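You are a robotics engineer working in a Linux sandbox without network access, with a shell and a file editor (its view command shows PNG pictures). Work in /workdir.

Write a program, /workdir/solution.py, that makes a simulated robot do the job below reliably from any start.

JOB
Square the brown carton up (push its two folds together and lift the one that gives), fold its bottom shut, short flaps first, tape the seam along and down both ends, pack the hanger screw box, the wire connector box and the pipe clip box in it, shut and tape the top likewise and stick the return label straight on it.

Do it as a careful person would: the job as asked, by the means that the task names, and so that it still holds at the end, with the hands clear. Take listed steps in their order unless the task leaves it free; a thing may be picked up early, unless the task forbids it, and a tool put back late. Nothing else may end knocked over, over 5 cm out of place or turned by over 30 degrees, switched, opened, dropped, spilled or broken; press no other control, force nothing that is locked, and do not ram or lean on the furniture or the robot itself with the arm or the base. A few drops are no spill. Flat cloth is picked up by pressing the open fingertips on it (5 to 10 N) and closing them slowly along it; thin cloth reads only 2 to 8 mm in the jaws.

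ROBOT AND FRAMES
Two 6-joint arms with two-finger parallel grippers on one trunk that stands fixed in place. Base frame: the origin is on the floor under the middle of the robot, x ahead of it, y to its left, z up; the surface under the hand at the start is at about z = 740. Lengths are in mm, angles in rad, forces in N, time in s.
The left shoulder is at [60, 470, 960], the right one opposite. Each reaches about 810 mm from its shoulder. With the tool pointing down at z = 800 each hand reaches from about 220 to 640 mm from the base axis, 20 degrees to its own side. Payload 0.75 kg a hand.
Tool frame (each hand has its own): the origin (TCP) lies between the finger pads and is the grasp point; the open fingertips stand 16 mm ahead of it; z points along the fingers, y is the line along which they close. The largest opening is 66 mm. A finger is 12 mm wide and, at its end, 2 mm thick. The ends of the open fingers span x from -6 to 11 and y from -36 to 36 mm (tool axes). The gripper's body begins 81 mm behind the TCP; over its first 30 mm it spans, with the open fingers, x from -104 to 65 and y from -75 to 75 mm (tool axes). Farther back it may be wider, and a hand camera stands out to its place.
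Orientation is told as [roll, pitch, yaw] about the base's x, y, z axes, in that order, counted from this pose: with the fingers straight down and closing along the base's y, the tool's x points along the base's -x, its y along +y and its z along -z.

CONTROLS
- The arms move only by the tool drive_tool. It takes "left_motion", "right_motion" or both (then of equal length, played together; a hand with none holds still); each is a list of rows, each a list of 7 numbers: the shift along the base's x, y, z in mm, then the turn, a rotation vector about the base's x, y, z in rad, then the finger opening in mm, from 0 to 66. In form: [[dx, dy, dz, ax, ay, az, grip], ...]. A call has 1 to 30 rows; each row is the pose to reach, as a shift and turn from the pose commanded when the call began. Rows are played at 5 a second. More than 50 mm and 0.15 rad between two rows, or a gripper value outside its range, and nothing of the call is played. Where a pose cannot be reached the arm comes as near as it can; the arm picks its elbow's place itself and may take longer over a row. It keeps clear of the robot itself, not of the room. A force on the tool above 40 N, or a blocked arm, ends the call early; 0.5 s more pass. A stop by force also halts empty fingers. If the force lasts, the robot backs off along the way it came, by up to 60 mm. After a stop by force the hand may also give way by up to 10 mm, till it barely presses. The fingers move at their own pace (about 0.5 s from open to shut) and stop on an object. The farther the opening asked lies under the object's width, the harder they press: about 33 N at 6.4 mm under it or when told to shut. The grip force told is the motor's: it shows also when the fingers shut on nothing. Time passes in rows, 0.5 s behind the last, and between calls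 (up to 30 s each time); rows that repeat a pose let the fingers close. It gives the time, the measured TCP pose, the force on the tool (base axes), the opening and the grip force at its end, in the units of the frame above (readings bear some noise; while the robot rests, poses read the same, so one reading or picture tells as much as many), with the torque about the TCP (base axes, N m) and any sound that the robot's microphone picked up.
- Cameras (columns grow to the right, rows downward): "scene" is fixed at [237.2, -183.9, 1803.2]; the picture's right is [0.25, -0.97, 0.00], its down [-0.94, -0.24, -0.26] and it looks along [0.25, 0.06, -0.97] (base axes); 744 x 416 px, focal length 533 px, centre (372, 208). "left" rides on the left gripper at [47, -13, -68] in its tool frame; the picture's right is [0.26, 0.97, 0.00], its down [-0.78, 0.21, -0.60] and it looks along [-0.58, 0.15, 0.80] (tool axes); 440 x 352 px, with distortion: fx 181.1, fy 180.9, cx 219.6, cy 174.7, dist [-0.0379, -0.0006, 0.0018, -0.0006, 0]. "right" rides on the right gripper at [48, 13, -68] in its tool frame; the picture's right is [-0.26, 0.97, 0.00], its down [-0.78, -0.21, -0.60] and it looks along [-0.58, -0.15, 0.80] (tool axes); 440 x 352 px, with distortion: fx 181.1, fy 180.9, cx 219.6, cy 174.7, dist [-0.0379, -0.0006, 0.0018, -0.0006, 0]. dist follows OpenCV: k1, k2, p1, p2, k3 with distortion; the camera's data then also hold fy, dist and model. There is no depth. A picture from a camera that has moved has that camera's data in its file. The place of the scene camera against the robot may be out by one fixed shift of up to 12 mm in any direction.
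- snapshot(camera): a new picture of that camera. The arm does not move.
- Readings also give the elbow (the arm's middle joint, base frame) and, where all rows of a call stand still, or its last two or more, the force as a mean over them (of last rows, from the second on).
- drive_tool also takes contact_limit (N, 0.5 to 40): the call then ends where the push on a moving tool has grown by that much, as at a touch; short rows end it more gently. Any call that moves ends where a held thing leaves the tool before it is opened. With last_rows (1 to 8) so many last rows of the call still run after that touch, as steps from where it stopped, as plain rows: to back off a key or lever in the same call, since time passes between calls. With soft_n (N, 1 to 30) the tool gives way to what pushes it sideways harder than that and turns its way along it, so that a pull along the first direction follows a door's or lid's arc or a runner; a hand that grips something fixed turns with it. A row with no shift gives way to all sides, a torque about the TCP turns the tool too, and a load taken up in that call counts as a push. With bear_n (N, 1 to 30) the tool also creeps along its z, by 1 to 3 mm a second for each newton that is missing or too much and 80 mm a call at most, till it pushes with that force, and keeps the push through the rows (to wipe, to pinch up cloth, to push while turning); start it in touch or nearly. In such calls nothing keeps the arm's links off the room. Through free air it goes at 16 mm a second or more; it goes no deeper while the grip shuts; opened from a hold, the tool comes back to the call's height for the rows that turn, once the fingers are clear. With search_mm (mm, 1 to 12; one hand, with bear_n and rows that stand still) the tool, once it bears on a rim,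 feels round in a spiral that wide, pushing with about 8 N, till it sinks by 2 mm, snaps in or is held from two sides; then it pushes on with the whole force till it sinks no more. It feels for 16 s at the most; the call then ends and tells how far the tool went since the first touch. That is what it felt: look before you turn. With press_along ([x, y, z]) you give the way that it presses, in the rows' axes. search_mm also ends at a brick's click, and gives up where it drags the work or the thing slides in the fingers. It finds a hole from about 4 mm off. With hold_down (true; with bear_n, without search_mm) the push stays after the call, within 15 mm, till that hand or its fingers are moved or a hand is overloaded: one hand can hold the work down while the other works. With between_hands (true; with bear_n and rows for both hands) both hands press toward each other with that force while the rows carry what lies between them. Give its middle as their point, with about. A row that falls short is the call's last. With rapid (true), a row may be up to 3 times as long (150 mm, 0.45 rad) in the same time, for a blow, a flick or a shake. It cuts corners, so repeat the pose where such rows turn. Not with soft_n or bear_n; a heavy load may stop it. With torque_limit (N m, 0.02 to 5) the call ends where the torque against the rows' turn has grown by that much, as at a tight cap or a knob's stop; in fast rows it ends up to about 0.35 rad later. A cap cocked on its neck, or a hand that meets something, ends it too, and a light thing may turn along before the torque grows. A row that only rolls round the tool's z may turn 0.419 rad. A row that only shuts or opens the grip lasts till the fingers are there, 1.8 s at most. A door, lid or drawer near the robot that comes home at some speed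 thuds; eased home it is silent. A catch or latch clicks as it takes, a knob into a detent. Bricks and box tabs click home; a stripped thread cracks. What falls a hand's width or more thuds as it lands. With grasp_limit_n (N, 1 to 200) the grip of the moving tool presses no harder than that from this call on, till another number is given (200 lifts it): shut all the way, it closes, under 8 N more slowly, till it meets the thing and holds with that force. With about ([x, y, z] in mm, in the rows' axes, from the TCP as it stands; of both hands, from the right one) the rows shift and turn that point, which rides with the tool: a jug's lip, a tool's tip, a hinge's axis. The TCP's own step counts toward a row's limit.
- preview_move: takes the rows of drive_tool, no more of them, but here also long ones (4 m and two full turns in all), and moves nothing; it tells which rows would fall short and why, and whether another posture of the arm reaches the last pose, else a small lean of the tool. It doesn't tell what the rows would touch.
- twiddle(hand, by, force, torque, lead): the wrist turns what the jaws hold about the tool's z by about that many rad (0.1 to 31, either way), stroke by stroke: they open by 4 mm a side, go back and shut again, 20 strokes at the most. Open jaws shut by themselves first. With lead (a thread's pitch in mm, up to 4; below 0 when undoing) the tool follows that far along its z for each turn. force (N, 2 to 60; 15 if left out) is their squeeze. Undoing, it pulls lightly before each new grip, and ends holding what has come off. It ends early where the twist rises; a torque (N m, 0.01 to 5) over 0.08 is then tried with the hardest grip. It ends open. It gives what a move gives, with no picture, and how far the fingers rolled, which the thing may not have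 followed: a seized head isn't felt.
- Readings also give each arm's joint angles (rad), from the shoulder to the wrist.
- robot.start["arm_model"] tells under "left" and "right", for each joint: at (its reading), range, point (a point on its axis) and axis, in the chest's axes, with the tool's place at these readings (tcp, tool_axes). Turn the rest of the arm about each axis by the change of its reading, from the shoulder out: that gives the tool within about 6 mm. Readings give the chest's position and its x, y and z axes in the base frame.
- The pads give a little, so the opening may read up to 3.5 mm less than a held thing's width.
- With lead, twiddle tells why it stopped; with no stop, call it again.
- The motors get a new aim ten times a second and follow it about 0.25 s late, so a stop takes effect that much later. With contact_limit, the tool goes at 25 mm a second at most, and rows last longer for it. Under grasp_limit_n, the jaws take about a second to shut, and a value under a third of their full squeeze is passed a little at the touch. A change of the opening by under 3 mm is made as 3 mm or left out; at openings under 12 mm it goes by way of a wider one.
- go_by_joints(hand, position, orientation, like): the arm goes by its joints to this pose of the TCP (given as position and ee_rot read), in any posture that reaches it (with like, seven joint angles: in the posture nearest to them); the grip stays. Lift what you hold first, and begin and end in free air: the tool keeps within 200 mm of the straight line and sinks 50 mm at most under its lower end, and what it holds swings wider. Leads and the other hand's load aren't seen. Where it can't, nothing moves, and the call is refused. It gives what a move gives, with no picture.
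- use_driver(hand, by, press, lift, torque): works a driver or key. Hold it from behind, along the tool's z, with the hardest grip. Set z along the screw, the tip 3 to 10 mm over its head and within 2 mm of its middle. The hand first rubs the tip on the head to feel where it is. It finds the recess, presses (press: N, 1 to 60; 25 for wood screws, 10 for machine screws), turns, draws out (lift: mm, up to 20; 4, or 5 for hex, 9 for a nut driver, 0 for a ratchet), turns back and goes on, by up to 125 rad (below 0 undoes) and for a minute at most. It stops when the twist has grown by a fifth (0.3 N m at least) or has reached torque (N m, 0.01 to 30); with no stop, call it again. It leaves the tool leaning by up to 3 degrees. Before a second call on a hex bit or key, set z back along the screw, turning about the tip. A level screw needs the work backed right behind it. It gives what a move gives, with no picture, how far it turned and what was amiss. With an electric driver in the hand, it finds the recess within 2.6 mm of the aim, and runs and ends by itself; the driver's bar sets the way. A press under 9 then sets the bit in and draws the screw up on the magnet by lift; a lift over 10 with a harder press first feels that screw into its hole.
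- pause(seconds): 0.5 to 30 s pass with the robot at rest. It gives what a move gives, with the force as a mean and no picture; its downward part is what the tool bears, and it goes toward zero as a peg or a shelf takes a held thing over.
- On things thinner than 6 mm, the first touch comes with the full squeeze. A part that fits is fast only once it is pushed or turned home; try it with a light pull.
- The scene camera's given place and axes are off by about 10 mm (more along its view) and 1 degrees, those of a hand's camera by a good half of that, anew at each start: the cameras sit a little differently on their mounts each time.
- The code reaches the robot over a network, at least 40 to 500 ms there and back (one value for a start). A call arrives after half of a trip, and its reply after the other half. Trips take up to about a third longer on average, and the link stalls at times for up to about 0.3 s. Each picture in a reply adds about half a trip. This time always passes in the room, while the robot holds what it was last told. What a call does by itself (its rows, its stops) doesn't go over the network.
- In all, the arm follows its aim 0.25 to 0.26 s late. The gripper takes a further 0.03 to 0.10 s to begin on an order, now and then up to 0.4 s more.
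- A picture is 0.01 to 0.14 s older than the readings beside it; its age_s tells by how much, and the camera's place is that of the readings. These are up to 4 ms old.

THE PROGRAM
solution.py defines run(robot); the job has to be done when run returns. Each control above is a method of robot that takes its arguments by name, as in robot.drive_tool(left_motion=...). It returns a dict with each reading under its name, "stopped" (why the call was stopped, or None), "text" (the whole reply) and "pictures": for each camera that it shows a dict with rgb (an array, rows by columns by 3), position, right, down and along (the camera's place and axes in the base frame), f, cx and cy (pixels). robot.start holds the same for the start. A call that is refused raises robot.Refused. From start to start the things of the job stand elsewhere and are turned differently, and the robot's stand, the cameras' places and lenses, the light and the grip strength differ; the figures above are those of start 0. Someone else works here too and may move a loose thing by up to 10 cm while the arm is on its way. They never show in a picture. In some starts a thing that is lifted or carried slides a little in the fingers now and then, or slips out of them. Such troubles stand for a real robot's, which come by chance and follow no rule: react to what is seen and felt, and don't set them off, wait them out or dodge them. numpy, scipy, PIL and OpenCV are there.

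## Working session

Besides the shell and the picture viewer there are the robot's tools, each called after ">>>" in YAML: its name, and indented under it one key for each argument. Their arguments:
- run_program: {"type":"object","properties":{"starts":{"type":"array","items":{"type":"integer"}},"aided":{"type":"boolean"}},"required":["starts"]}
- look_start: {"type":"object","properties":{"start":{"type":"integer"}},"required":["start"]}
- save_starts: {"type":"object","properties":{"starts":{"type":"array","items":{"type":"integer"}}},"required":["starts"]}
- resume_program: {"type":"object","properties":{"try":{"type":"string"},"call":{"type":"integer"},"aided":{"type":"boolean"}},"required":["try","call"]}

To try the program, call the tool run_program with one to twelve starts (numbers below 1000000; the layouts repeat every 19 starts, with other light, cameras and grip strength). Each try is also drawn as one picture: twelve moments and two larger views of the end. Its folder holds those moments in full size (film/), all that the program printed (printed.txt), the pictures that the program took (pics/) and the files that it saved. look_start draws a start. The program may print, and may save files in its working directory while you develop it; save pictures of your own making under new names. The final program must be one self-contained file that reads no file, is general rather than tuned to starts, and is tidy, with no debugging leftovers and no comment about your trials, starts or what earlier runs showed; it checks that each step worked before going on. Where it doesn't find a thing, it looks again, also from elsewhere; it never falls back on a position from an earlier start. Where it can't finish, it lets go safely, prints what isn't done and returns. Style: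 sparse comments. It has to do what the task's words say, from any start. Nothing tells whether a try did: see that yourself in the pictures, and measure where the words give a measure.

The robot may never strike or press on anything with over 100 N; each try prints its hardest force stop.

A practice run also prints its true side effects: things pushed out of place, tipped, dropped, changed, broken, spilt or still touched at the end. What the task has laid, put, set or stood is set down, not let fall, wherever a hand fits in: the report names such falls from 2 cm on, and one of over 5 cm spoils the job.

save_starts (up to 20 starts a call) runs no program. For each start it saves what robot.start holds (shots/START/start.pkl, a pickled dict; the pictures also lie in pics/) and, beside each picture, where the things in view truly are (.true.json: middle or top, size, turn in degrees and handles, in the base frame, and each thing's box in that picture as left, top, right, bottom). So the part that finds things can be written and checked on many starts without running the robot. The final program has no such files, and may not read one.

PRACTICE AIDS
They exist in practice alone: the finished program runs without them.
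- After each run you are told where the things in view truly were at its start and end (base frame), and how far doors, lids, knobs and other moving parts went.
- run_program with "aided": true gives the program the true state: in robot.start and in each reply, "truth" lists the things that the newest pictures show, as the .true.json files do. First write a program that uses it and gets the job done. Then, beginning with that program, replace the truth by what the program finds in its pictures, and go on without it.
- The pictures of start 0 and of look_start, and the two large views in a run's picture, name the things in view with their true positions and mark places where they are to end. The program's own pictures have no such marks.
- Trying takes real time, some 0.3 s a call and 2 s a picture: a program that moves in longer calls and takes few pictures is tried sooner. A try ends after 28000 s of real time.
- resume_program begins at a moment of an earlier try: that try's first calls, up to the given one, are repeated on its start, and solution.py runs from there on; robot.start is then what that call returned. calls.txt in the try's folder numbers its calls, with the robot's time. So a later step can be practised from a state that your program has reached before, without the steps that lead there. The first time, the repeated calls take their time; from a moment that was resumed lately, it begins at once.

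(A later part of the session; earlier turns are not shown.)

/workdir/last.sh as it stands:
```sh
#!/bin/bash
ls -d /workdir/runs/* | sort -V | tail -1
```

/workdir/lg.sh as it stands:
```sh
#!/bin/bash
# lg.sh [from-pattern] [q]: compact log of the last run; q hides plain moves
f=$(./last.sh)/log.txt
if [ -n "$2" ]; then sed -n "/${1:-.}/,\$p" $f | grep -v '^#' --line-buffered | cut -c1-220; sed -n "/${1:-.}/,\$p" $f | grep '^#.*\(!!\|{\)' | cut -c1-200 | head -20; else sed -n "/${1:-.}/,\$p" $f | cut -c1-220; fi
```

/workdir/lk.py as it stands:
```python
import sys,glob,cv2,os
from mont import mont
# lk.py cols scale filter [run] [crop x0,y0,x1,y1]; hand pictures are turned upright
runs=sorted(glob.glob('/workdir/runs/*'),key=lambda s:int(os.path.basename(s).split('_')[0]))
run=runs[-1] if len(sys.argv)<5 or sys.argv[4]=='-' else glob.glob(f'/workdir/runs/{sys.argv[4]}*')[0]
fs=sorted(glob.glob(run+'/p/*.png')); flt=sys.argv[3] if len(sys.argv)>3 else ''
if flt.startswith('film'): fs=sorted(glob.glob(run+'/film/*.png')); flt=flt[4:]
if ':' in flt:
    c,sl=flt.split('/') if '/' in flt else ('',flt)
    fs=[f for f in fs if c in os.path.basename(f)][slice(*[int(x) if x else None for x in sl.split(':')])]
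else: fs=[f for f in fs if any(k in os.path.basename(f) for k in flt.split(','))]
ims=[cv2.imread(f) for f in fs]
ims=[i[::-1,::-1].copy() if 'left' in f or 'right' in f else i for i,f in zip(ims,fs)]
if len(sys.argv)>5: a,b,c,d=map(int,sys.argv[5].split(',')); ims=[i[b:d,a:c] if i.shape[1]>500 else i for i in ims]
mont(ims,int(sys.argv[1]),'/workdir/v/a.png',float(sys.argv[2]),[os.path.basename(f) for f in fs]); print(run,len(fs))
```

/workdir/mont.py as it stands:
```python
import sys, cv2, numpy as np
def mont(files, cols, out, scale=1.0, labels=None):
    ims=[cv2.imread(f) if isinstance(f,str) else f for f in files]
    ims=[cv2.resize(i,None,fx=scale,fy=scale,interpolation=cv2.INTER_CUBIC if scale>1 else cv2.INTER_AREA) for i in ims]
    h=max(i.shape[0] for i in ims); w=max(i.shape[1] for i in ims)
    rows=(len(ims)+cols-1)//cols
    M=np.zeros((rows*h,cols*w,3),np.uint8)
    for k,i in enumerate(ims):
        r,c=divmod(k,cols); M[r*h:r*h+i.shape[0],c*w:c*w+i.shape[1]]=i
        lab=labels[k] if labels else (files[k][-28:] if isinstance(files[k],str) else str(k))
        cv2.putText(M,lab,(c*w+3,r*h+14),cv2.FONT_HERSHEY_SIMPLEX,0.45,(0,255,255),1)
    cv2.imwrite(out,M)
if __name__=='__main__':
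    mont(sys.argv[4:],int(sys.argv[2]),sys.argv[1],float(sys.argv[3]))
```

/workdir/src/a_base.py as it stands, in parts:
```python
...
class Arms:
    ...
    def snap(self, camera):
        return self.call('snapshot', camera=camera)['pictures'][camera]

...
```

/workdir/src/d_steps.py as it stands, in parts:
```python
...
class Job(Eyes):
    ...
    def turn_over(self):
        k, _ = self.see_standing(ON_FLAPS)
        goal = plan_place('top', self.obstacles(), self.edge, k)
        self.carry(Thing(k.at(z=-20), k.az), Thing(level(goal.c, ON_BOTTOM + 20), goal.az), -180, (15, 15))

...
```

View /workdir/v/a.png

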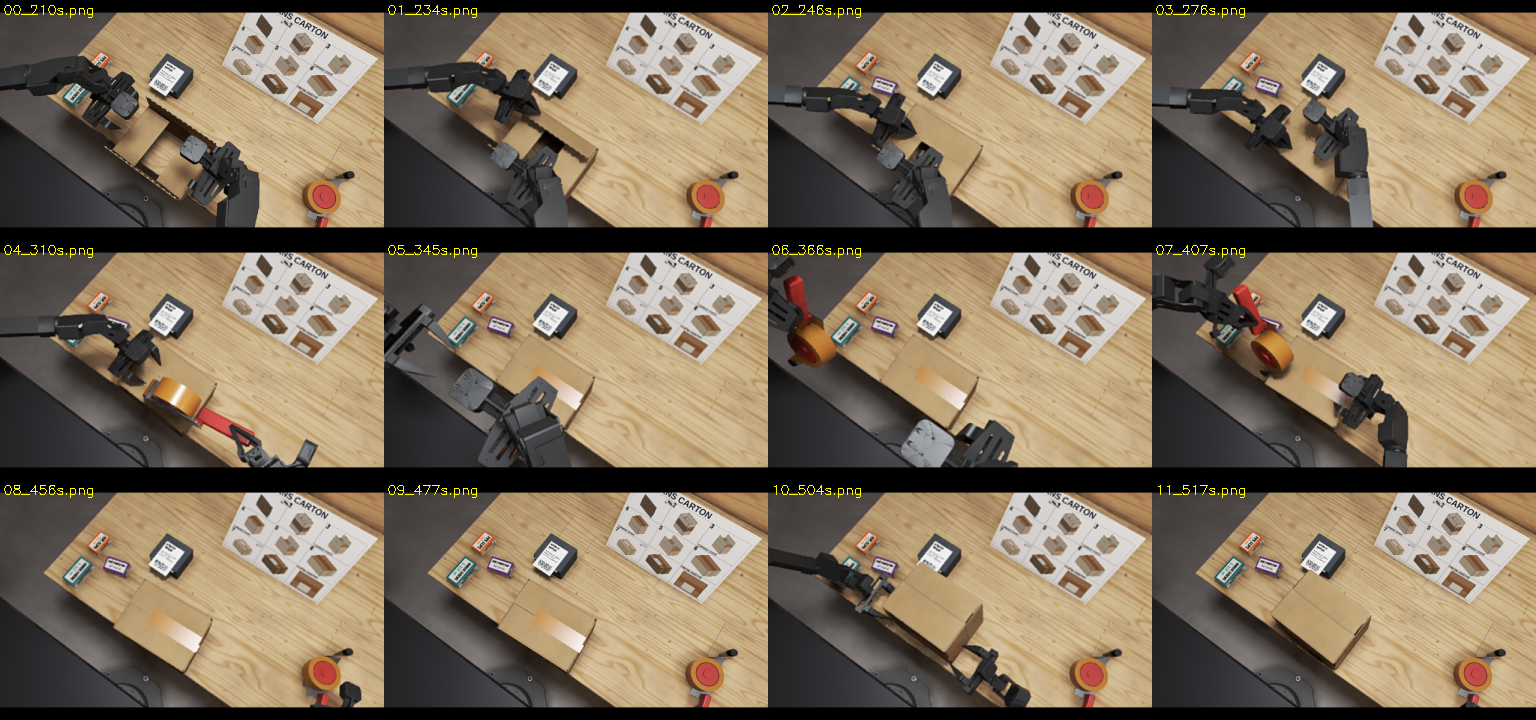

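```bash
cd /workdir && cat > cfg.py <<'E'
exec(open('/workdir/aided.py').read())
def main(job):
    go=job.go
    def go2(ways,**o):
        if o.get('between_hands') and isinstance(ways['left'],list):
            for i in range(0,len(ways['left']),3):
                go({h:w[i:i+3] for h,w in ways.items()},**o); job.snap('scene'); log({h:np.round(job.read[h+'_joint angles'],1)[4:] for h in HANDS})
        else: go(ways,**o)
    job.go=go2
    try: job.turn_over()
    finally: del job.go
E
```

```text
(no output)
```

>>> resume_program:
  try: "074_start5"
  call: 298
  aided: true

```text
start 5: the program ran to its end; ended at 482 s after 2 calls; force stops 0; side effects: none; picture: runs/075_start5/film.png
truly, at the start (base frame, mm): hanger screw box middle [398.0, 162.0, 760.0], turned 84.0 degrees; brown carton inside top [475.0, -165.0, 828.0], turned -90.0 degrees; wire connector box middle [503.0, 227.0, 760.0], turned -74.0 degrees; pipe clip box middle [512.0, 92.0, 758.0], turned 139.0 degrees; return label middle [620.0, 80.0, 815.0], turned -90.0 degrees; brown carton left bottom flap middle [430.0, -130.0, 749.0], turned to 0.0 degrees (shut 90.0, open 0.0); brown carton front bottom flap middle [426.0, -165.0, 742.0], turned to 0.0 degrees (shut 90.0, open 0.0); brown carton left wall middle [520.0, -130.0, 749.0], turned to 2.0 degrees (shut 90.0, open 0.0); brown carton back bottom flap middle [426.0, -335.0, 752.0], turned to 0.0 degrees (shut 90.0, open 0.0); brown carton back wall middle [520.0, -335.0, 752.0], turned to 178.0 degrees (shut 90.0, open 0.0); brown carton left top flap middle [610.0, -130.0, 749.0], turned to 0.0 degrees (shut 90.0, open 0.0); brown carton front top flap middle [614.0, -165.0, 742.0], turned to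 0.0 degrees (shut 90.0, open 0.0); label feeder middle [646.0, 80.0, 777.0], turned -90.0 degrees; brown carton back top flap middle [614.0, -335.0, 752.0], turned to 0.0 degrees (shut 90.0, open 0.0)
truly, at the end (base frame, mm): brown carton middle [320.0, -80.0, 872.0], turned -87.0 degrees; hanger screw box middle [407.0, 331.0, 760.0], turned 180.0 degrees; brown carton inside top [406.0, -75.0, 919.0], turned -87.0 degrees; wire connector box middle [503.0, 227.0, 760.0], turned -74.0 degrees; pipe clip box middle [543.0, 345.0, 758.0], turned 179.0 degrees; return label middle [620.0, 80.0, 815.0], turned -90.0 degrees; brown carton right wall middle [413.0, -194.0, 875.0], turned to 92.1 degrees (shut 90.0, open 0.0); brown carton left wall middle [401.0, 50.0, 874.0], turned to 92.1 degrees (shut 90.0, open 0.0); brown carton left top flap middle [403.0, 49.0, 784.0], turned to 1.3 degrees (shut 90.0, open 0.0); brown carton right bottom flap middle [408.0, -151.0, 921.0], turned to 90.0 degrees (shut 90.0, open 0.0); brown carton right top flap middle [415.0, -193.0, 785.0], turned to 1.0 degrees (shut 90.0, open 0.0); brown carton left bottom flap middle [404.0, 7.0, 921.0], turned to 90.0 degrees (shut 90.0, open 0.0); brown carton front bottom flap middle [362.0, -77.0, 924.0], turned to 90.0 degrees (shut 90.0, open 0.0); brown carton back bottom flap middle [449.0, -67.0, 926.0], turned to 90.3 degrees (shut 90.0, open 0.0); brown carton back wall middle [494.0, -65.0, 877.0], turned to 87.9 degrees (shut 90.0, open 0.0); brown carton back top flap middle [495.0, -65.0, 783.0], turned to 0.8 degrees (shut 90.0, open 0.0)
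truly, parts that move: brown carton left bottom flap turns from 90 (shut) to 0 (open) degrees: 0 at the start, 0 to 90 on the way, 90 at the end; brown carton front bottom flap turns from 90 (shut) to 0 (open) degrees: 0 at the start, 0 to 90 on the way, 90 at the end; brown carton left wall turns from 90 (shut) to 0 (open) degrees: 2 at the start, 2 to 92.1 on the way, 92.1 at the end; brown carton back bottom flap turns from 90 (shut) to 0 (open) degrees: 0 at the start, 0 to 90.3 on the way, 90.3 at the end; brown carton back wall turns from 90 (shut) to 0 (open) degrees: 178 at the start, 87.9 to 178 on the way, 87.9 at the end; brown carton left top flap turns from 90 (shut) to 0 (open) degrees: 0 at the start, 0 to 1.3 on the way, 1.3 at the end; brown carton front top flap turns from 90 (shut) to 0 (open) degrees: 0 at the start, -1.4 to 0 on the way, -1.4 at the end; brown carton back top flap turns from 90 (shut) to 0 (open) degrees: 0 at the start, 0 to 0.8 on the way, 0.8 at the end
```

```bash
cd /workdir && ./lg.sh span| cut -c1-170; python3 lk.py 3 1.2 -6: - 100,60,520,400
```

```text
/workdir/runs/075_start5 1
```

View /workdir/v/a.png

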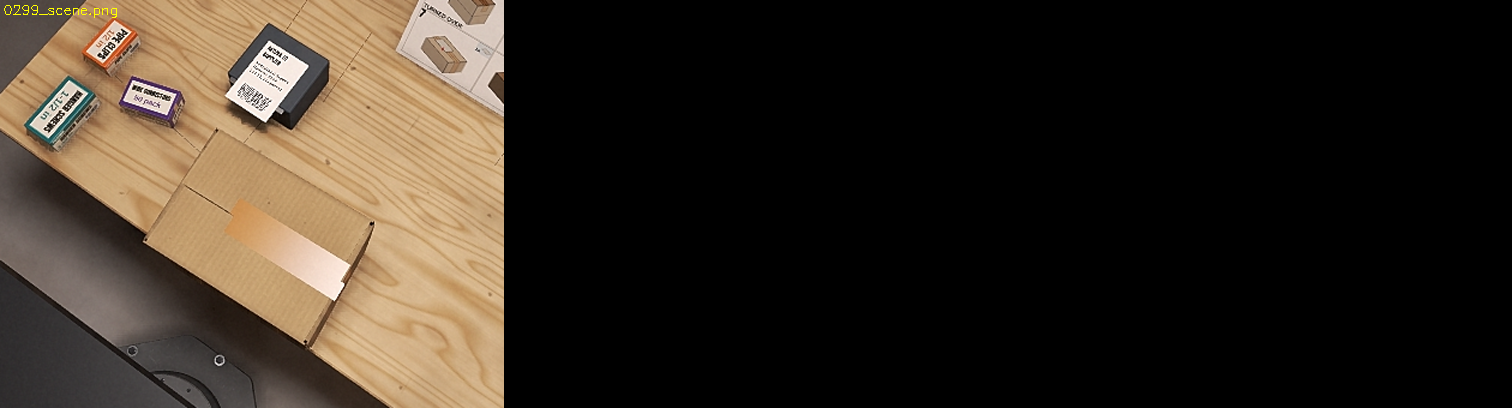

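```bash
cd /workdir && ./lg.sh | tail -12 | cut -c1-200
```

```text
    self.carry(Thing(k.at(z=-20), k.az), Thing(level(goal.c, ON_BOTTOM + 20), goal.az), -180, (15, 15))
    ~~~~~~~~~~^^^^^^^^^^^^^^^^^^^^^^^^^^^^^^^^^^^^^^^^^^^^^^^^^^^^^^^^^^^^^^^^^^^^^^^^^^^^^^^^^^^^^^^^^
  File "/workdir/src/d_steps.py", line 191, in carry
    self.travel({h: [grasp(h, base[h], hold.c + 150 * Z, hold.az, 0, 60), grasp(h, base[h], hold.c + 25 * Z, hold.az, 0, 35)]
    ~~~~~~~~~~~^^^^^^^^^^^^^^^^^^^^^^^^^^^^^^^^^^^^^^^^^^^^^^^^^^^^^^^^^^^^^^^^^^^^^^^^^^^^^^^^^^^^^^^^^^^^^^^^^^^^^^^^^^^^^^
                 for h in HANDS})
                 ^^^^^^^^^^^^^^^^
  File "/workdir/src/a_base.py", line 221, in travel
    raise Failed('an arm was stopped on its way')
sol.Failed: an arm was stopped on its way

== end @call 300 pics 69 clock 482 real 4
```

```bash
cd /workdir && sed -i 's/        else: go(ways,\*\*o)/        else: return go(ways,**o)/' cfg.py
```

```text
(no output)
```

>>> resume_program:
  try: "074_start5"
  call: 298
  aided: true

```text
start 5: the program ran to its end; ended at 521 s after 25 calls; force stops 0; side effects: none; picture: runs/076_start5/film.png
truly, at the start (base frame, mm): hanger screw box middle [398.0, 162.0, 760.0], turned 84.0 degrees; brown carton inside top [475.0, -165.0, 828.0], turned -90.0 degrees; wire connector box middle [503.0, 227.0, 760.0], turned -74.0 degrees; pipe clip box middle [512.0, 92.0, 758.0], turned 139.0 degrees; return label middle [620.0, 80.0, 815.0], turned -90.0 degrees; brown carton left bottom flap middle [430.0, -130.0, 749.0], turned to 0.0 degrees (shut 90.0, open 0.0); brown carton front bottom flap middle [426.0, -165.0, 742.0], turned to 0.0 degrees (shut 90.0, open 0.0); brown carton left wall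 middle [520.0, -130.0, 749.0], turned to 2.0 degrees (shut 90.0, open 0.0); brown carton back bottom flap middle [426.0, -335.0, 752.0], turned to 0.0 degrees (shut 90.0, open 0.0); brown carton back wall middle [520.0, -335.0, 752.0], turned to 178.0 degrees (shut 90.0, open 0.0); brown carton left top flap middle [610.0, -130.0, 749.0], turned to 0.0 degrees (shut 90.0, open 0.0); brown carton front top flap middle [614.0, -165.0, 742.0], turned to 0.0 degrees (shut 90.0, open 0.0); label feeder middle [646.0, 80.0, 777.0], turned -90.0 degrees; brown carton back top flap middle [614.0, -335.0, 752.0], turned to 0.0 degrees (shut 90.0, open 0.0)
truly, at the end (base frame, mm): hanger screw box middle [407.0, 331.0, 760.0], turned 180.0 degrees; wire connector box middle [503.0, 227.0, 760.0], turned -74.0 degrees; pipe clip box middle [543.0, 345.0, 758.0], turned 179.0 degrees; return label middle [620.0, 80.0, 815.0], turned -90.0 degrees; brown carton right wall middle [356.0, -183.0, 829.0], turned to 92.1 degrees (shut 90.0, open 0.0); brown carton right top flap middle [446.0, -184.0, 829.0], turned to -0.7 degrees (shut 90.0, open 0.0); brown carton right bottom flap middle [309.0, -140.0, 827.0], turned to 89.9 degrees (shut 90.0, open 0.0); red tape gun middle [549.0, -590.0, 769.0], turned 10.0 degrees
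truly, parts that move: brown carton left bottom flap turns from 90 (shut) to 0 (open) degrees: 0 at the start, 0 to 90 on the way, 89.9 at the end; brown carton front bottom flap turns from 90 (shut) to 0 (open) degrees: 0 at the start, 0 to 90 on the way, 90 at the end; brown carton left wall turns from 90 (shut) to 0 (open) degrees: 2 at the start, 2 to 92.1 on the way, 92.1 at the end; brown carton back bottom flap turns from 90 (shut) to 0 (open) degrees: 0 at the start, 0 to 90.3 on the way, 90.2 at the end; brown carton back wall turns from 90 (shut) to 0 (open) degrees: 178 at the start, 87.9 to 178 on the way, 87.9 at the end; brown carton left top flap turns from 90 (shut) to 0 (open) degrees: 0 at the start, 0 to 1.3 on the way, 1.3 at the end; brown carton front top flap turns from 90 (shut) to 0 (open) degrees: 0 at the start, -1.4 to 1.2 on the way, 1.1 at the end; brown carton back top flap turns from 90 (shut) to 0 (open) degrees: 0 at the start, 0 to 2.2 on the way, 1.3 at the end
```

```bash
cd /workdir && ./lg.sh span| cut -c1-170; python3 lk.py 3 1.2 -6: - 100,60,520,400
```

```text
span 254.0
#307 L(409,86,970) lag(-40,-14,28) F(8,12,-4) g66 R(389,-202,983) lag(-13,-5,15) F(4,-14,2) g66 bear7
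{'left': array([1.9, 1. , 0.6]), 'right': array([1.7, 1.2, 0.5])}
#309 L(404,87,980) lag(-35,-15,15) F(-5,13,5) g66 R(374,-198,977) lag(2,-10,18) F(-10,-10,0) g66 bear7
{'left': array([ 2. ,  1.2, -0.3]), 'right': array([ 1.8,  1.5, -0.3])}
#311 L(405,88,976) lag(-35,-15,19) F(5,9,-2) g66 R(380,-204,977) lag(-3,-4,18) F(-8,-10,0) g66 bear7
{'left': array([ 2. ,  1.2, -1. ]), 'right': array([ 1.7,  1.5, -1. ])}
#313 L(395,83,968) lag(-25,-10,28) F(-0,11,-6) g66 R(385,-206,975) lag(-8,-1,21) F(-2,-10,-6) g66 bear7
{'left': array([ 1.9,  1.1, -1.7]), 'right': array([ 1.7,  1.4, -1.7])}
#315 L(402,81,967) lag(-33,-9,32) F(8,7,-8) g66 R(388,-201,980) lag(-12,-6,19) F(11,-11,-4) g66 bear7
{'left': array([ 1.7,  0.9, -2.2]), 'right': array([ 1.5,  1.2, -2.2])}
#317 L(392,89,811) lag(-22,-10,20) F(-6,16,5) g66 R(375,-193,824) lag(-5,-7,7) F(-6,-16,12) g66 bear7
{'left': array([ 2. ,  1. , -2.7]), 'right': array([ 1.8,  1.2, -2.8])}
#319 L(391,89,810) lag(-21,-9,19) F(-2,8,3) g66 R(374,-193,819) lag(-4,-7,10) F(-3,-9,8) g66 bear5
#320 R(365,-240,814) lag(5,-19,15) F(4,2,-4) g66
#321 L(381,137,807) lag(-11,2,22) F(5,-4,-8) g66
#322 L(381,158,964) lag(-0,-1,3) F(-1,-1,-6) g66 R(361,-261,970) lag(4,0,4) F(-1,0,-6) g66
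#323 L(292,467,1095) lag(-2,3,-5) F(0,-0,-5) g66 R(291,-470,1087) lag(-1,0,3) F(2,1,-4) g66
== end @call 323 pics 75 clock 520 real 43
/workdir/runs/076_start5 6
```

View /workdir/v/a.png

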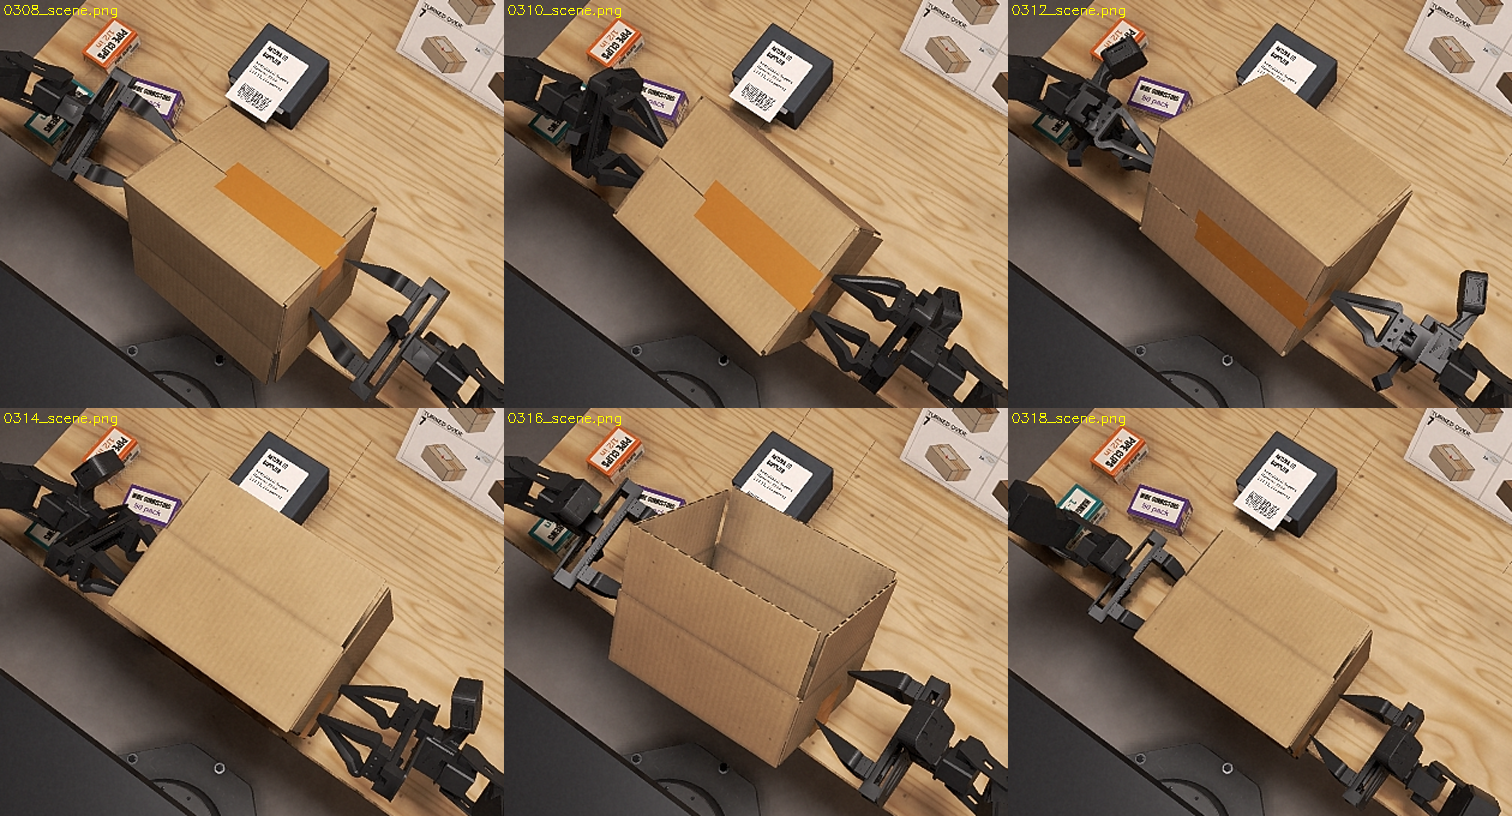

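```bash
cd /workdir; ls; wc -l src/*.py dev.py aided.py cfg.py; cat src/a_base.py
```

```text
__pycache__
aid.py
aided.py
cfg.py
dev.py
last.sh
lg.sh
lib.py
lk.py
maps.py
mont.py
old
pics
runs
shots
solution.py
src
start0
t1.py
tplan.py
v
  268 src/a_base.py
  101 src/b_world.py
    2 src/c_eyes.py
  478 src/d_steps.py
   57 dev.py
   57 aided.py
   11 cfg.py
  974 total
"""Erect, tape, pack, shut and label a carton with two arms (mm, degrees, N)."""
import itertools

import cv2
import numpy as np

X, Y, Z = np.eye(3)
HANDS = ('left', 'right')
SIDE = {'left': 1, 'right': -1}
DOWN = np.diag([-1., 1, -1])
TABLE = 740.
TIP, WRIST = 16., 199.7
UPPER, FORE, CRANK = np.hypot(300, 60), 300., np.arctan2(60, 300)
RANGE = np.array([[-3.05, 3.05], [-1.81, 1.22], [.04, 3.1], [-3.05, 3.05], [.1, 2.19], [-3.05, 3.05]])
SHOULDER = {h: np.array([60., 470 * SIDE[h], 960]) for h in HANDS}


class Failed(Exception):
    """A step that did not work out."""


# ---------------------------------------------------------------- geometry

def vec(*a):
    return np.array(a, float)


def norm(v):
    return float(np.linalg.norm(v))


def unit(v):
    return v / np.linalg.norm(v)


def sin(a):
    return np.sin(np.radians(a))


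def cos(a):
    return np.cos(np.radians(a))


def wrap(a, period=360):
    return (a + period / 2) % period - period / 2


def heading(a):
    return vec(cos(a), sin(a), 0)


def azimuth(v):
    return np.degrees(np.arctan2(v[1], v[0]))


def level(p, z):
    return vec(p[0], p[1], z)


def rotation(v):
    return cv2.Rodrigues(np.array(v, float))[0]


def turn(axis, a):
    return rotation(axis * np.radians(a))


def rotvec(R):
    v = vec(R[2, 1] - R[1, 2], R[0, 2] - R[2, 0], R[1, 0] - R[0, 1]) / 2
    s, c = norm(v), (np.trace(R) - 1) / 2
    return v * np.arctan2(s, c) / s if s > 1e-9 else cv2.Rodrigues(R)[0].ravel()


def aim(az, tilt, roll=0):
    """Tool that points down, swung up by tilt toward az; at roll 0 its camera is underneath."""
    return turn(Z, az) @ turn(-Y, tilt) @ DOWN @ turn(Z, roll)


def tip_at(p, R):
    return p - TIP * R[:, 2], R


def joints(hand, p, R):
    """Joint angles for a tool pose; a pose too far away gets the stretched arm."""
    w = p - WRIST * R[:, 2] - SHOULDER[hand]
    d = np.clip(norm(w), 30, UPPER + FORE - .01)
    waist, rise = np.arctan2(w[1], w[0]), np.arctan2(norm(w[:2]), w[2])
    upper = rise - np.arccos((d * d + UPPER ** 2 - FORE ** 2) / (2 * d * UPPER)) - CRANK
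    fore = rise + np.arccos((d * d + FORE ** 2 - UPPER ** 2) / (2 * d * FORE))
    M = (rotation(Z * waist) @ rotation(Y * fore)).T @ R
    return vec(waist, upper, fore - upper, np.arctan2(M[1, 2], M[0, 2]),
               np.arccos(np.clip(M[2, 2], -1, 1)), np.arctan2(M[2, 1], -M[2, 0]))


def tool_pose(hand, q):
    p, R = SHOULDER[hand], np.eye(3)
    links = (0 * Z, vec(60, 0, 300), FORE * Z, 0 * Z, 0 * Z, WRIST * Z)
    for axis, link, a in zip((Z, Y, Y, Z, Y, Z), links, q):
        R = R @ rotation(axis * a)
        p = p + R @ link
    return p, R


def stretch(hand, p, R):
    return norm(p - WRIST * R[:, 2] - SHOULDER[hand])


def reaches(hand, p, R, limit=592):
    q = joints(hand, p, R)
    return stretch(hand, p, R) < limit and np.all(q > RANGE[:, 0] + .06) and np.all(q < RANGE[:, 1] - .06)


def within_reach(hand, p, R, limit=596):
    """The pose, drawn level toward the shoulder as far as the arm needs."""
    w = p - WRIST * R[:, 2] - SHOULDER[hand]
    over = norm(w[:2]) - np.sqrt(max(limit ** 2 - w[2] ** 2, 0))
    return p - max(over, 0) * unit(level(w, 0)), R


def blend(a, b, t):
    return a[0] + t * (b[0] - a[0]), rotation(t * rotvec(b[1] @ a[1].T)) @ a[1]


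def row_count(a, b, step, swing):
    return max(1, int(np.ceil(max(norm(b[0] - a[0]) / step, norm(rotvec(b[1] @ a[1].T)) / swing))))


# ---------------------------------------------------------------- moving

HOME = {h: (vec(290, 470 * SIDE[h], 1090), DOWN) for h in HANDS}


class Arms:
    """Keeps track of the commanded poses and turns poses into rows."""

    def __init__(self, robot):
        self.robot, self.read = robot, robot.start
        self.cmd = {h: self.pose(h) for h in HANDS}
        self.jaws = {h: 66. for h in HANDS}
        self.sounds = []

    def call(self, control, **args):
        reply = getattr(self.robot, control)(**args)
        if 'left_position' in reply:
            self.read = reply
        if reply.get('heard'):
            self.sounds.append(str(reply['heard']))
        return reply

    def snap(self, camera):
        return self.call('snapshot', camera=camera)['pictures'][camera]

    def wait(self, seconds):
        self.call('pause', seconds=seconds)

    def pose(self, hand):
        r, p, y = self.read[hand + '_ee_rot']
        return vec(*self.read[hand + '_position']), rotation(Z * y) @ rotation(Y * p) @ rotation(X * r) @ DOWN

    def tip(self, hand):
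        p, R = self.pose(hand)
        return p + TIP * R[:, 2]

    def opening(self, hand):
        return self.read[hand + '_opening']

    def force(self, hand):
        return vec(*self.read[hand + '_ft_force'])

    def sync(self, *hands):
        for h in hands:
            self.cmd[h] = self.pose(h)

    def play(self, paths, **options):
        """Drive through lists of poses, one a row; False if the robot stopped short."""
        n = max(len(path) for path in paths.values())
        paths = {h: path + path[-1:] * (n - len(path)) for h, path in paths.items()}
        for i in range(0, n, 30):
            part = {h: path[i:i + 30] for h, path in paths.items()}
            rows = {h + '_motion': [[*map(float, p - self.cmd[h][0]), *map(float, rotvec(R @ self.cmd[h][1].T)),
                                     float(self.jaws[h])] for p, R in part[h]] for h in part}
            reply = self.call('drive_tool', **rows, **options)
            if reply['stopped'] or any('out of reach' in key for key in reply):
                self.sync(*part)
                return False
            for h in part:
                p, R = part[h][-1]
                if 'bear_n' in options and 'between_hands' not in options:
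                    d = unit(vec(*options.get('press_along', R[:, 2])))
                    p = p + d * ((self.pose(h)[0] - p) @ d)
                self.cmd[h] = p, R
        return True

    def go(self, ways, step=35, swing=.12, rest=0, **options):
        """Straight lines through the given poses of each hand, in step with each other."""
        ways = {h: [self.cmd[h]] + (way if isinstance(way, list) else [way]) for h, way in ways.items()}
        paths = {h: [] for h in ways}
        for k in range(1, max(len(way) for way in ways.values())):
            legs = {h: (way[min(k - 1, len(way) - 1)], way[min(k, len(way) - 1)]) for h, way in ways.items()}
            n = max(row_count(*leg, step, swing) for leg in legs.values())
            for h, leg in legs.items():
                paths[h] += [blend(*leg, j / n) for j in range(1, n + 1)]
        return self.play({h: path + path[-1:] * rest for h, path in paths.items()}, **options)

    def shift(self, hand, by, **options):
        p, R = self.cmd[hand]
        return self.go({hand: within_reach(hand, p + by, R)}, **options)

    def travel(self, ways, pace=1.):
        """Through free air, evenly in the joints, so that no joint runs into its stop."""
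        paths = {}
        for h, way in ways.items():
            paths[h], a = [], joints(h, *self.cmd[h])
            for goal in way if isinstance(way, list) else [way]:
                b = joints(h, *within_reach(h, *goal))
                fine = [tool_pose(h, a + t * (b - a)) for t in np.linspace(0, 1, 13)]
                n = max(row_count(u, v, pace * 45 / 12, pace * .135 / 12) for u, v in zip(fine, fine[1:]))
                paths[h] += [tool_pose(h, a + j / n * (b - a)) for j in range(1, n + 1)]
                a = b
        if not self.go(paths, step=49, swing=.148):
            raise Failed('an arm was stopped on its way')

    def home(self, *hands):
        self.travel({h: HOME[h] for h in hands or HANDS})

    def settle(self, goals, tolerance=2.5, tries=2):
        """Take out the lag of the soft joints."""
        for _ in range(tries):
            off = {h: goal[0] - self.pose(h)[0] for h, goal in goals.items()}
            if max(map(norm, off.values())) < tolerance:
                break
            self.go({h: within_reach(h, self.cmd[h][0] + off[h] * min(1, 30 / (norm(off[h]) + .1)),
                                     goals[h][1] @ self.pose(h)[1].T @ self.cmd[h][1], 603) for h in goals})

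    def land(self, hand, p, R):
        """Come down to a pose from above, allowing for the lag that shows on the way."""
        self.go({hand: within_reach(hand, p + 36 * Z, R)}, step=22)
        for _ in range(2):
            off = p - self.pose(hand)[0]
            if norm(off) > 4:
                self.shift(hand, off, step=12)

    def grip(self, hand, width, force=200, rows=3):
        self.jaws[hand] = width
        self.go({hand: self.cmd[hand]}, rest=rows, grasp_limit_n=force)

    def press(self, hand, force, along=-Z, tries=5, **options):
        """Creep until the tool bears on something with that force."""
        for _ in range(tries):
            before = self.pose(hand)[0]
            self.go({hand: self.cmd[hand]}, rest=9, bear_n=force, press_along=list(map(float, along)), **options)
            if (self.pose(hand)[0] - before) @ along < 2:
                return True
        return False

    def track(self, ways, lead=None, most=.18, **options):
        """Follow poses one call each, leading with the waist by as much as it lags."""
        lead = lead or dict.fromkeys(ways, 0.)
        for poses in zip(*ways.values()):
            goals = dict(zip(ways, poses))
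            swung = {h: within_reach(h, SHOULDER[h] + rotation(Z * lead[h]) @ (p - SHOULDER[h]),
                                     rotation(Z * lead[h]) @ R, 602) for h, (p, R) in goals.items()}
            if not self.go(swung, **options):
                break
            for h, (p, R) in goals.items():
                arm = level(p - SHOULDER[h], 0)
                lead[h] = np.clip(lead[h] + .9 * (p - self.pose(h)[0]) @ np.cross(Z, arm) / (arm @ arm), -most, most)
        return lead
```

```bash
cd /workdir; cat src/b_world.py; cat src/c_eyes.py
```

```text
# ---------------------------------------------------------------- the things

LENGTH, WIDTH, WALL, FLAP, CARD = 240., 170., 94., 85., 4.
ON_FLAPS, ON_BOTTOM = TABLE + 135, TABLE + 55
BOXES = {'hanger screw box': (105, 55, 40), 'wire connector box': (85, 52, 40), 'pipe clip box': (80, 50, 36)}
FEEDER, LABEL, GUN = (120, 118, 75), (114, 76), (330, 125, 65)
FAR_LIMIT, ROBOT_FRONT = 690., 200.
# Balls (x, y, z, radius) that wrap the open hand, in its tool frame.
HAND_BALLS = np.array([(0, s * y, z, r) for s in (1, -1) for y, z, r in ((36, 12, 5), (42, -12, 12), (48, -50, 22), (55, -97, 22))]
                      + [(45, 0, -85, 22), (-80, 0, -102, 26), (0, 0, -140, 35), (0, 0, -200, 40)], float)


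class Thing:
    """Something on the table: e points along it, f across it."""

    def __init__(self, c, az, size=None):
        self.c, self.az, self.size = vec(*c), az, size
        self.e, self.f = heading(az), heading(az - 90)

    def at(self, e=0., f=0., z=0.):
        return self.c + e * self.e + f * self.f + z * Z

    def local(self, p):
        return (p - self.c) @ np.stack([self.e, self.f, Z], 1)

    def outline(self):
        return np.array([self.at(i * self.size[0] / 2, j * self.size[1] / 2) for i in np.linspace(-1, 1, 9)
                         for j in np.linspace(-1, 1, 5)])

    def distance(self, p):
        d = self.local(p)
        over = np.stack([abs(d[..., 0]) - self.size[0] / 2, abs(d[..., 1]) - self.size[1] / 2,
                         p[..., 2] - TABLE - self.size[2]], -1)
        return np.linalg.norm(np.maximum(over, 0), axis=-1)


def hand_gap(p, R, things):
    balls = p + HAND_BALLS[:, :3] @ R.T
    return min([(t.distance(balls) - HAND_BALLS[:, 3]).min() for t in things], default=99)


def flap_point(k, flap, radius, angle, along=0., off=5.):
    """On the outer face of an upper flap of the standing carton; angle 90 is shut."""
    out, half, hinge, side = {'left': (k.e, LENGTH / 2 + 1, 47, k.f), 'right': (-k.e, LENGTH / 2 + 1, 47, k.f),
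                              'front': (-k.f, WIDTH / 2 + 1, 51.5, k.e), 'back': (k.f, WIDTH / 2 + 1, 51.5, k.e)}[flap]
    return (k.c + half * out + hinge * Z + along * side + radius * (cos(angle) * Z - sin(angle) * out)
            + off * (cos(angle) * out + sin(angle) * Z))


# What each stage needs round the carton: rectangles (e0, e1, f0, f1) that must be free above a height,
# places (e, f, z) that each wrist must reach, and the least distance of its middle from the table's edge.
STAGES = {
    'square': dict(free=[(-290, 160, -138, 138, 0), (0, 195, -138, 138, 50), (0, 290, -35, 35, 0),
                         (170, 260, -110, 110, 50), (-430, 0, -60, 60, 0)],
                   left=[(295, 0, 895), (370, 0, 830)], right=[(-70, 0, 1060), (-190, 0, 1110), (-450, 0, 900)],
                   margin=62, wish=None),
    'bottom': dict(free=[(-135, 135, -100, 100, 0), (-290, 290, -30, 30, 0)],
                   left=[(218, 83, 1150), (221, -115, 1170), (150, 0, 1110)],
                   right=[(-91, -87, 1180), (-87, 46, 1150), (-497, -164, 930), (-340, 0, 875)],
                   margin=102, wish=(385, -70, 90)),
    'top': dict(free=[(-135, 135, -100, 100, 0), (-400, 340, -45, 35, 0)],
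                left=[(218, 83, 1070), (221, -115, 1090), (45, 0, 975), (90, 0, 1160)],
                right=[(-91, -87, 1100), (-87, 46, 1070), (-497, -164, 850), (-340, 0, 815)],
                margin=92, wish=(400, -50, 90)),
}


def zone_gaps(centres, az, zones, points):
    """Least distance of points (x, y, top) from the zones, for each carton place."""
    d = points[None, :, :2] - centres[:, None, :2]
    e, f = d @ heading(az)[:2], d @ heading(az - 90)[:2]
    gaps = [np.where(points[:, 2] > TABLE + z, np.maximum(np.maximum(e0 - e, e - e1), np.maximum(f0 - f, f - f1)), 99).min(1)
            for e0, e1, f0, f1, z in zones]
    return np.min(gaps, 0)


def outlines(things):
    return np.array([level(p, TABLE + t.size[2]) for t in things for p in t.outline()])


def plan_place(stage, things, edge, now):
    """The carton's best place for a stage of the job."""
    need = STAGES[stage]
    wish = need['wish'] or (*now.c[:2], now.az)
    centres = np.array([(x, y, 0.) for x in np.arange(330, 560, 10) for y in np.arange(-380, 120, 10)])
    best = None
    for az in range(80, 111, 5) if need['wish'] else [now.az]:
        cost = .004 * np.sum((centres[:, :2] - wish[:2]) ** 2, 1) + .3 * (az - wish[2]) ** 2
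        cost += 3 * np.maximum(0, 25 - zone_gaps(centres, az, need['free'], outlines(things))) ** 2
        for h in HANDS:
            for e, f, z in need[h]:
                wrist = centres + e * heading(az) + f * heading(az - 90) + z * Z
                cost += np.maximum(0, np.linalg.norm(wrist - SHOULDER[h], axis=1) - 565) ** 2
        skew = 120 * abs(cos(az))
        cost += .6 * np.maximum(0, edge + need['margin'] + skew - centres[:, 0]) ** 2
        cost += np.maximum(0, ROBOT_FRONT + 150 + skew / 2 - centres[:, 0]) ** 2
        cost += np.maximum(0, centres[:, 0] + 150 + skew - FAR_LIMIT) ** 2
        i = cost.argmin()
        if best is None or cost[i] < best[0]:
            best = cost[i], Thing(centres[i], az)
    return best[1]
class Eyes(Arms):
    pass
```

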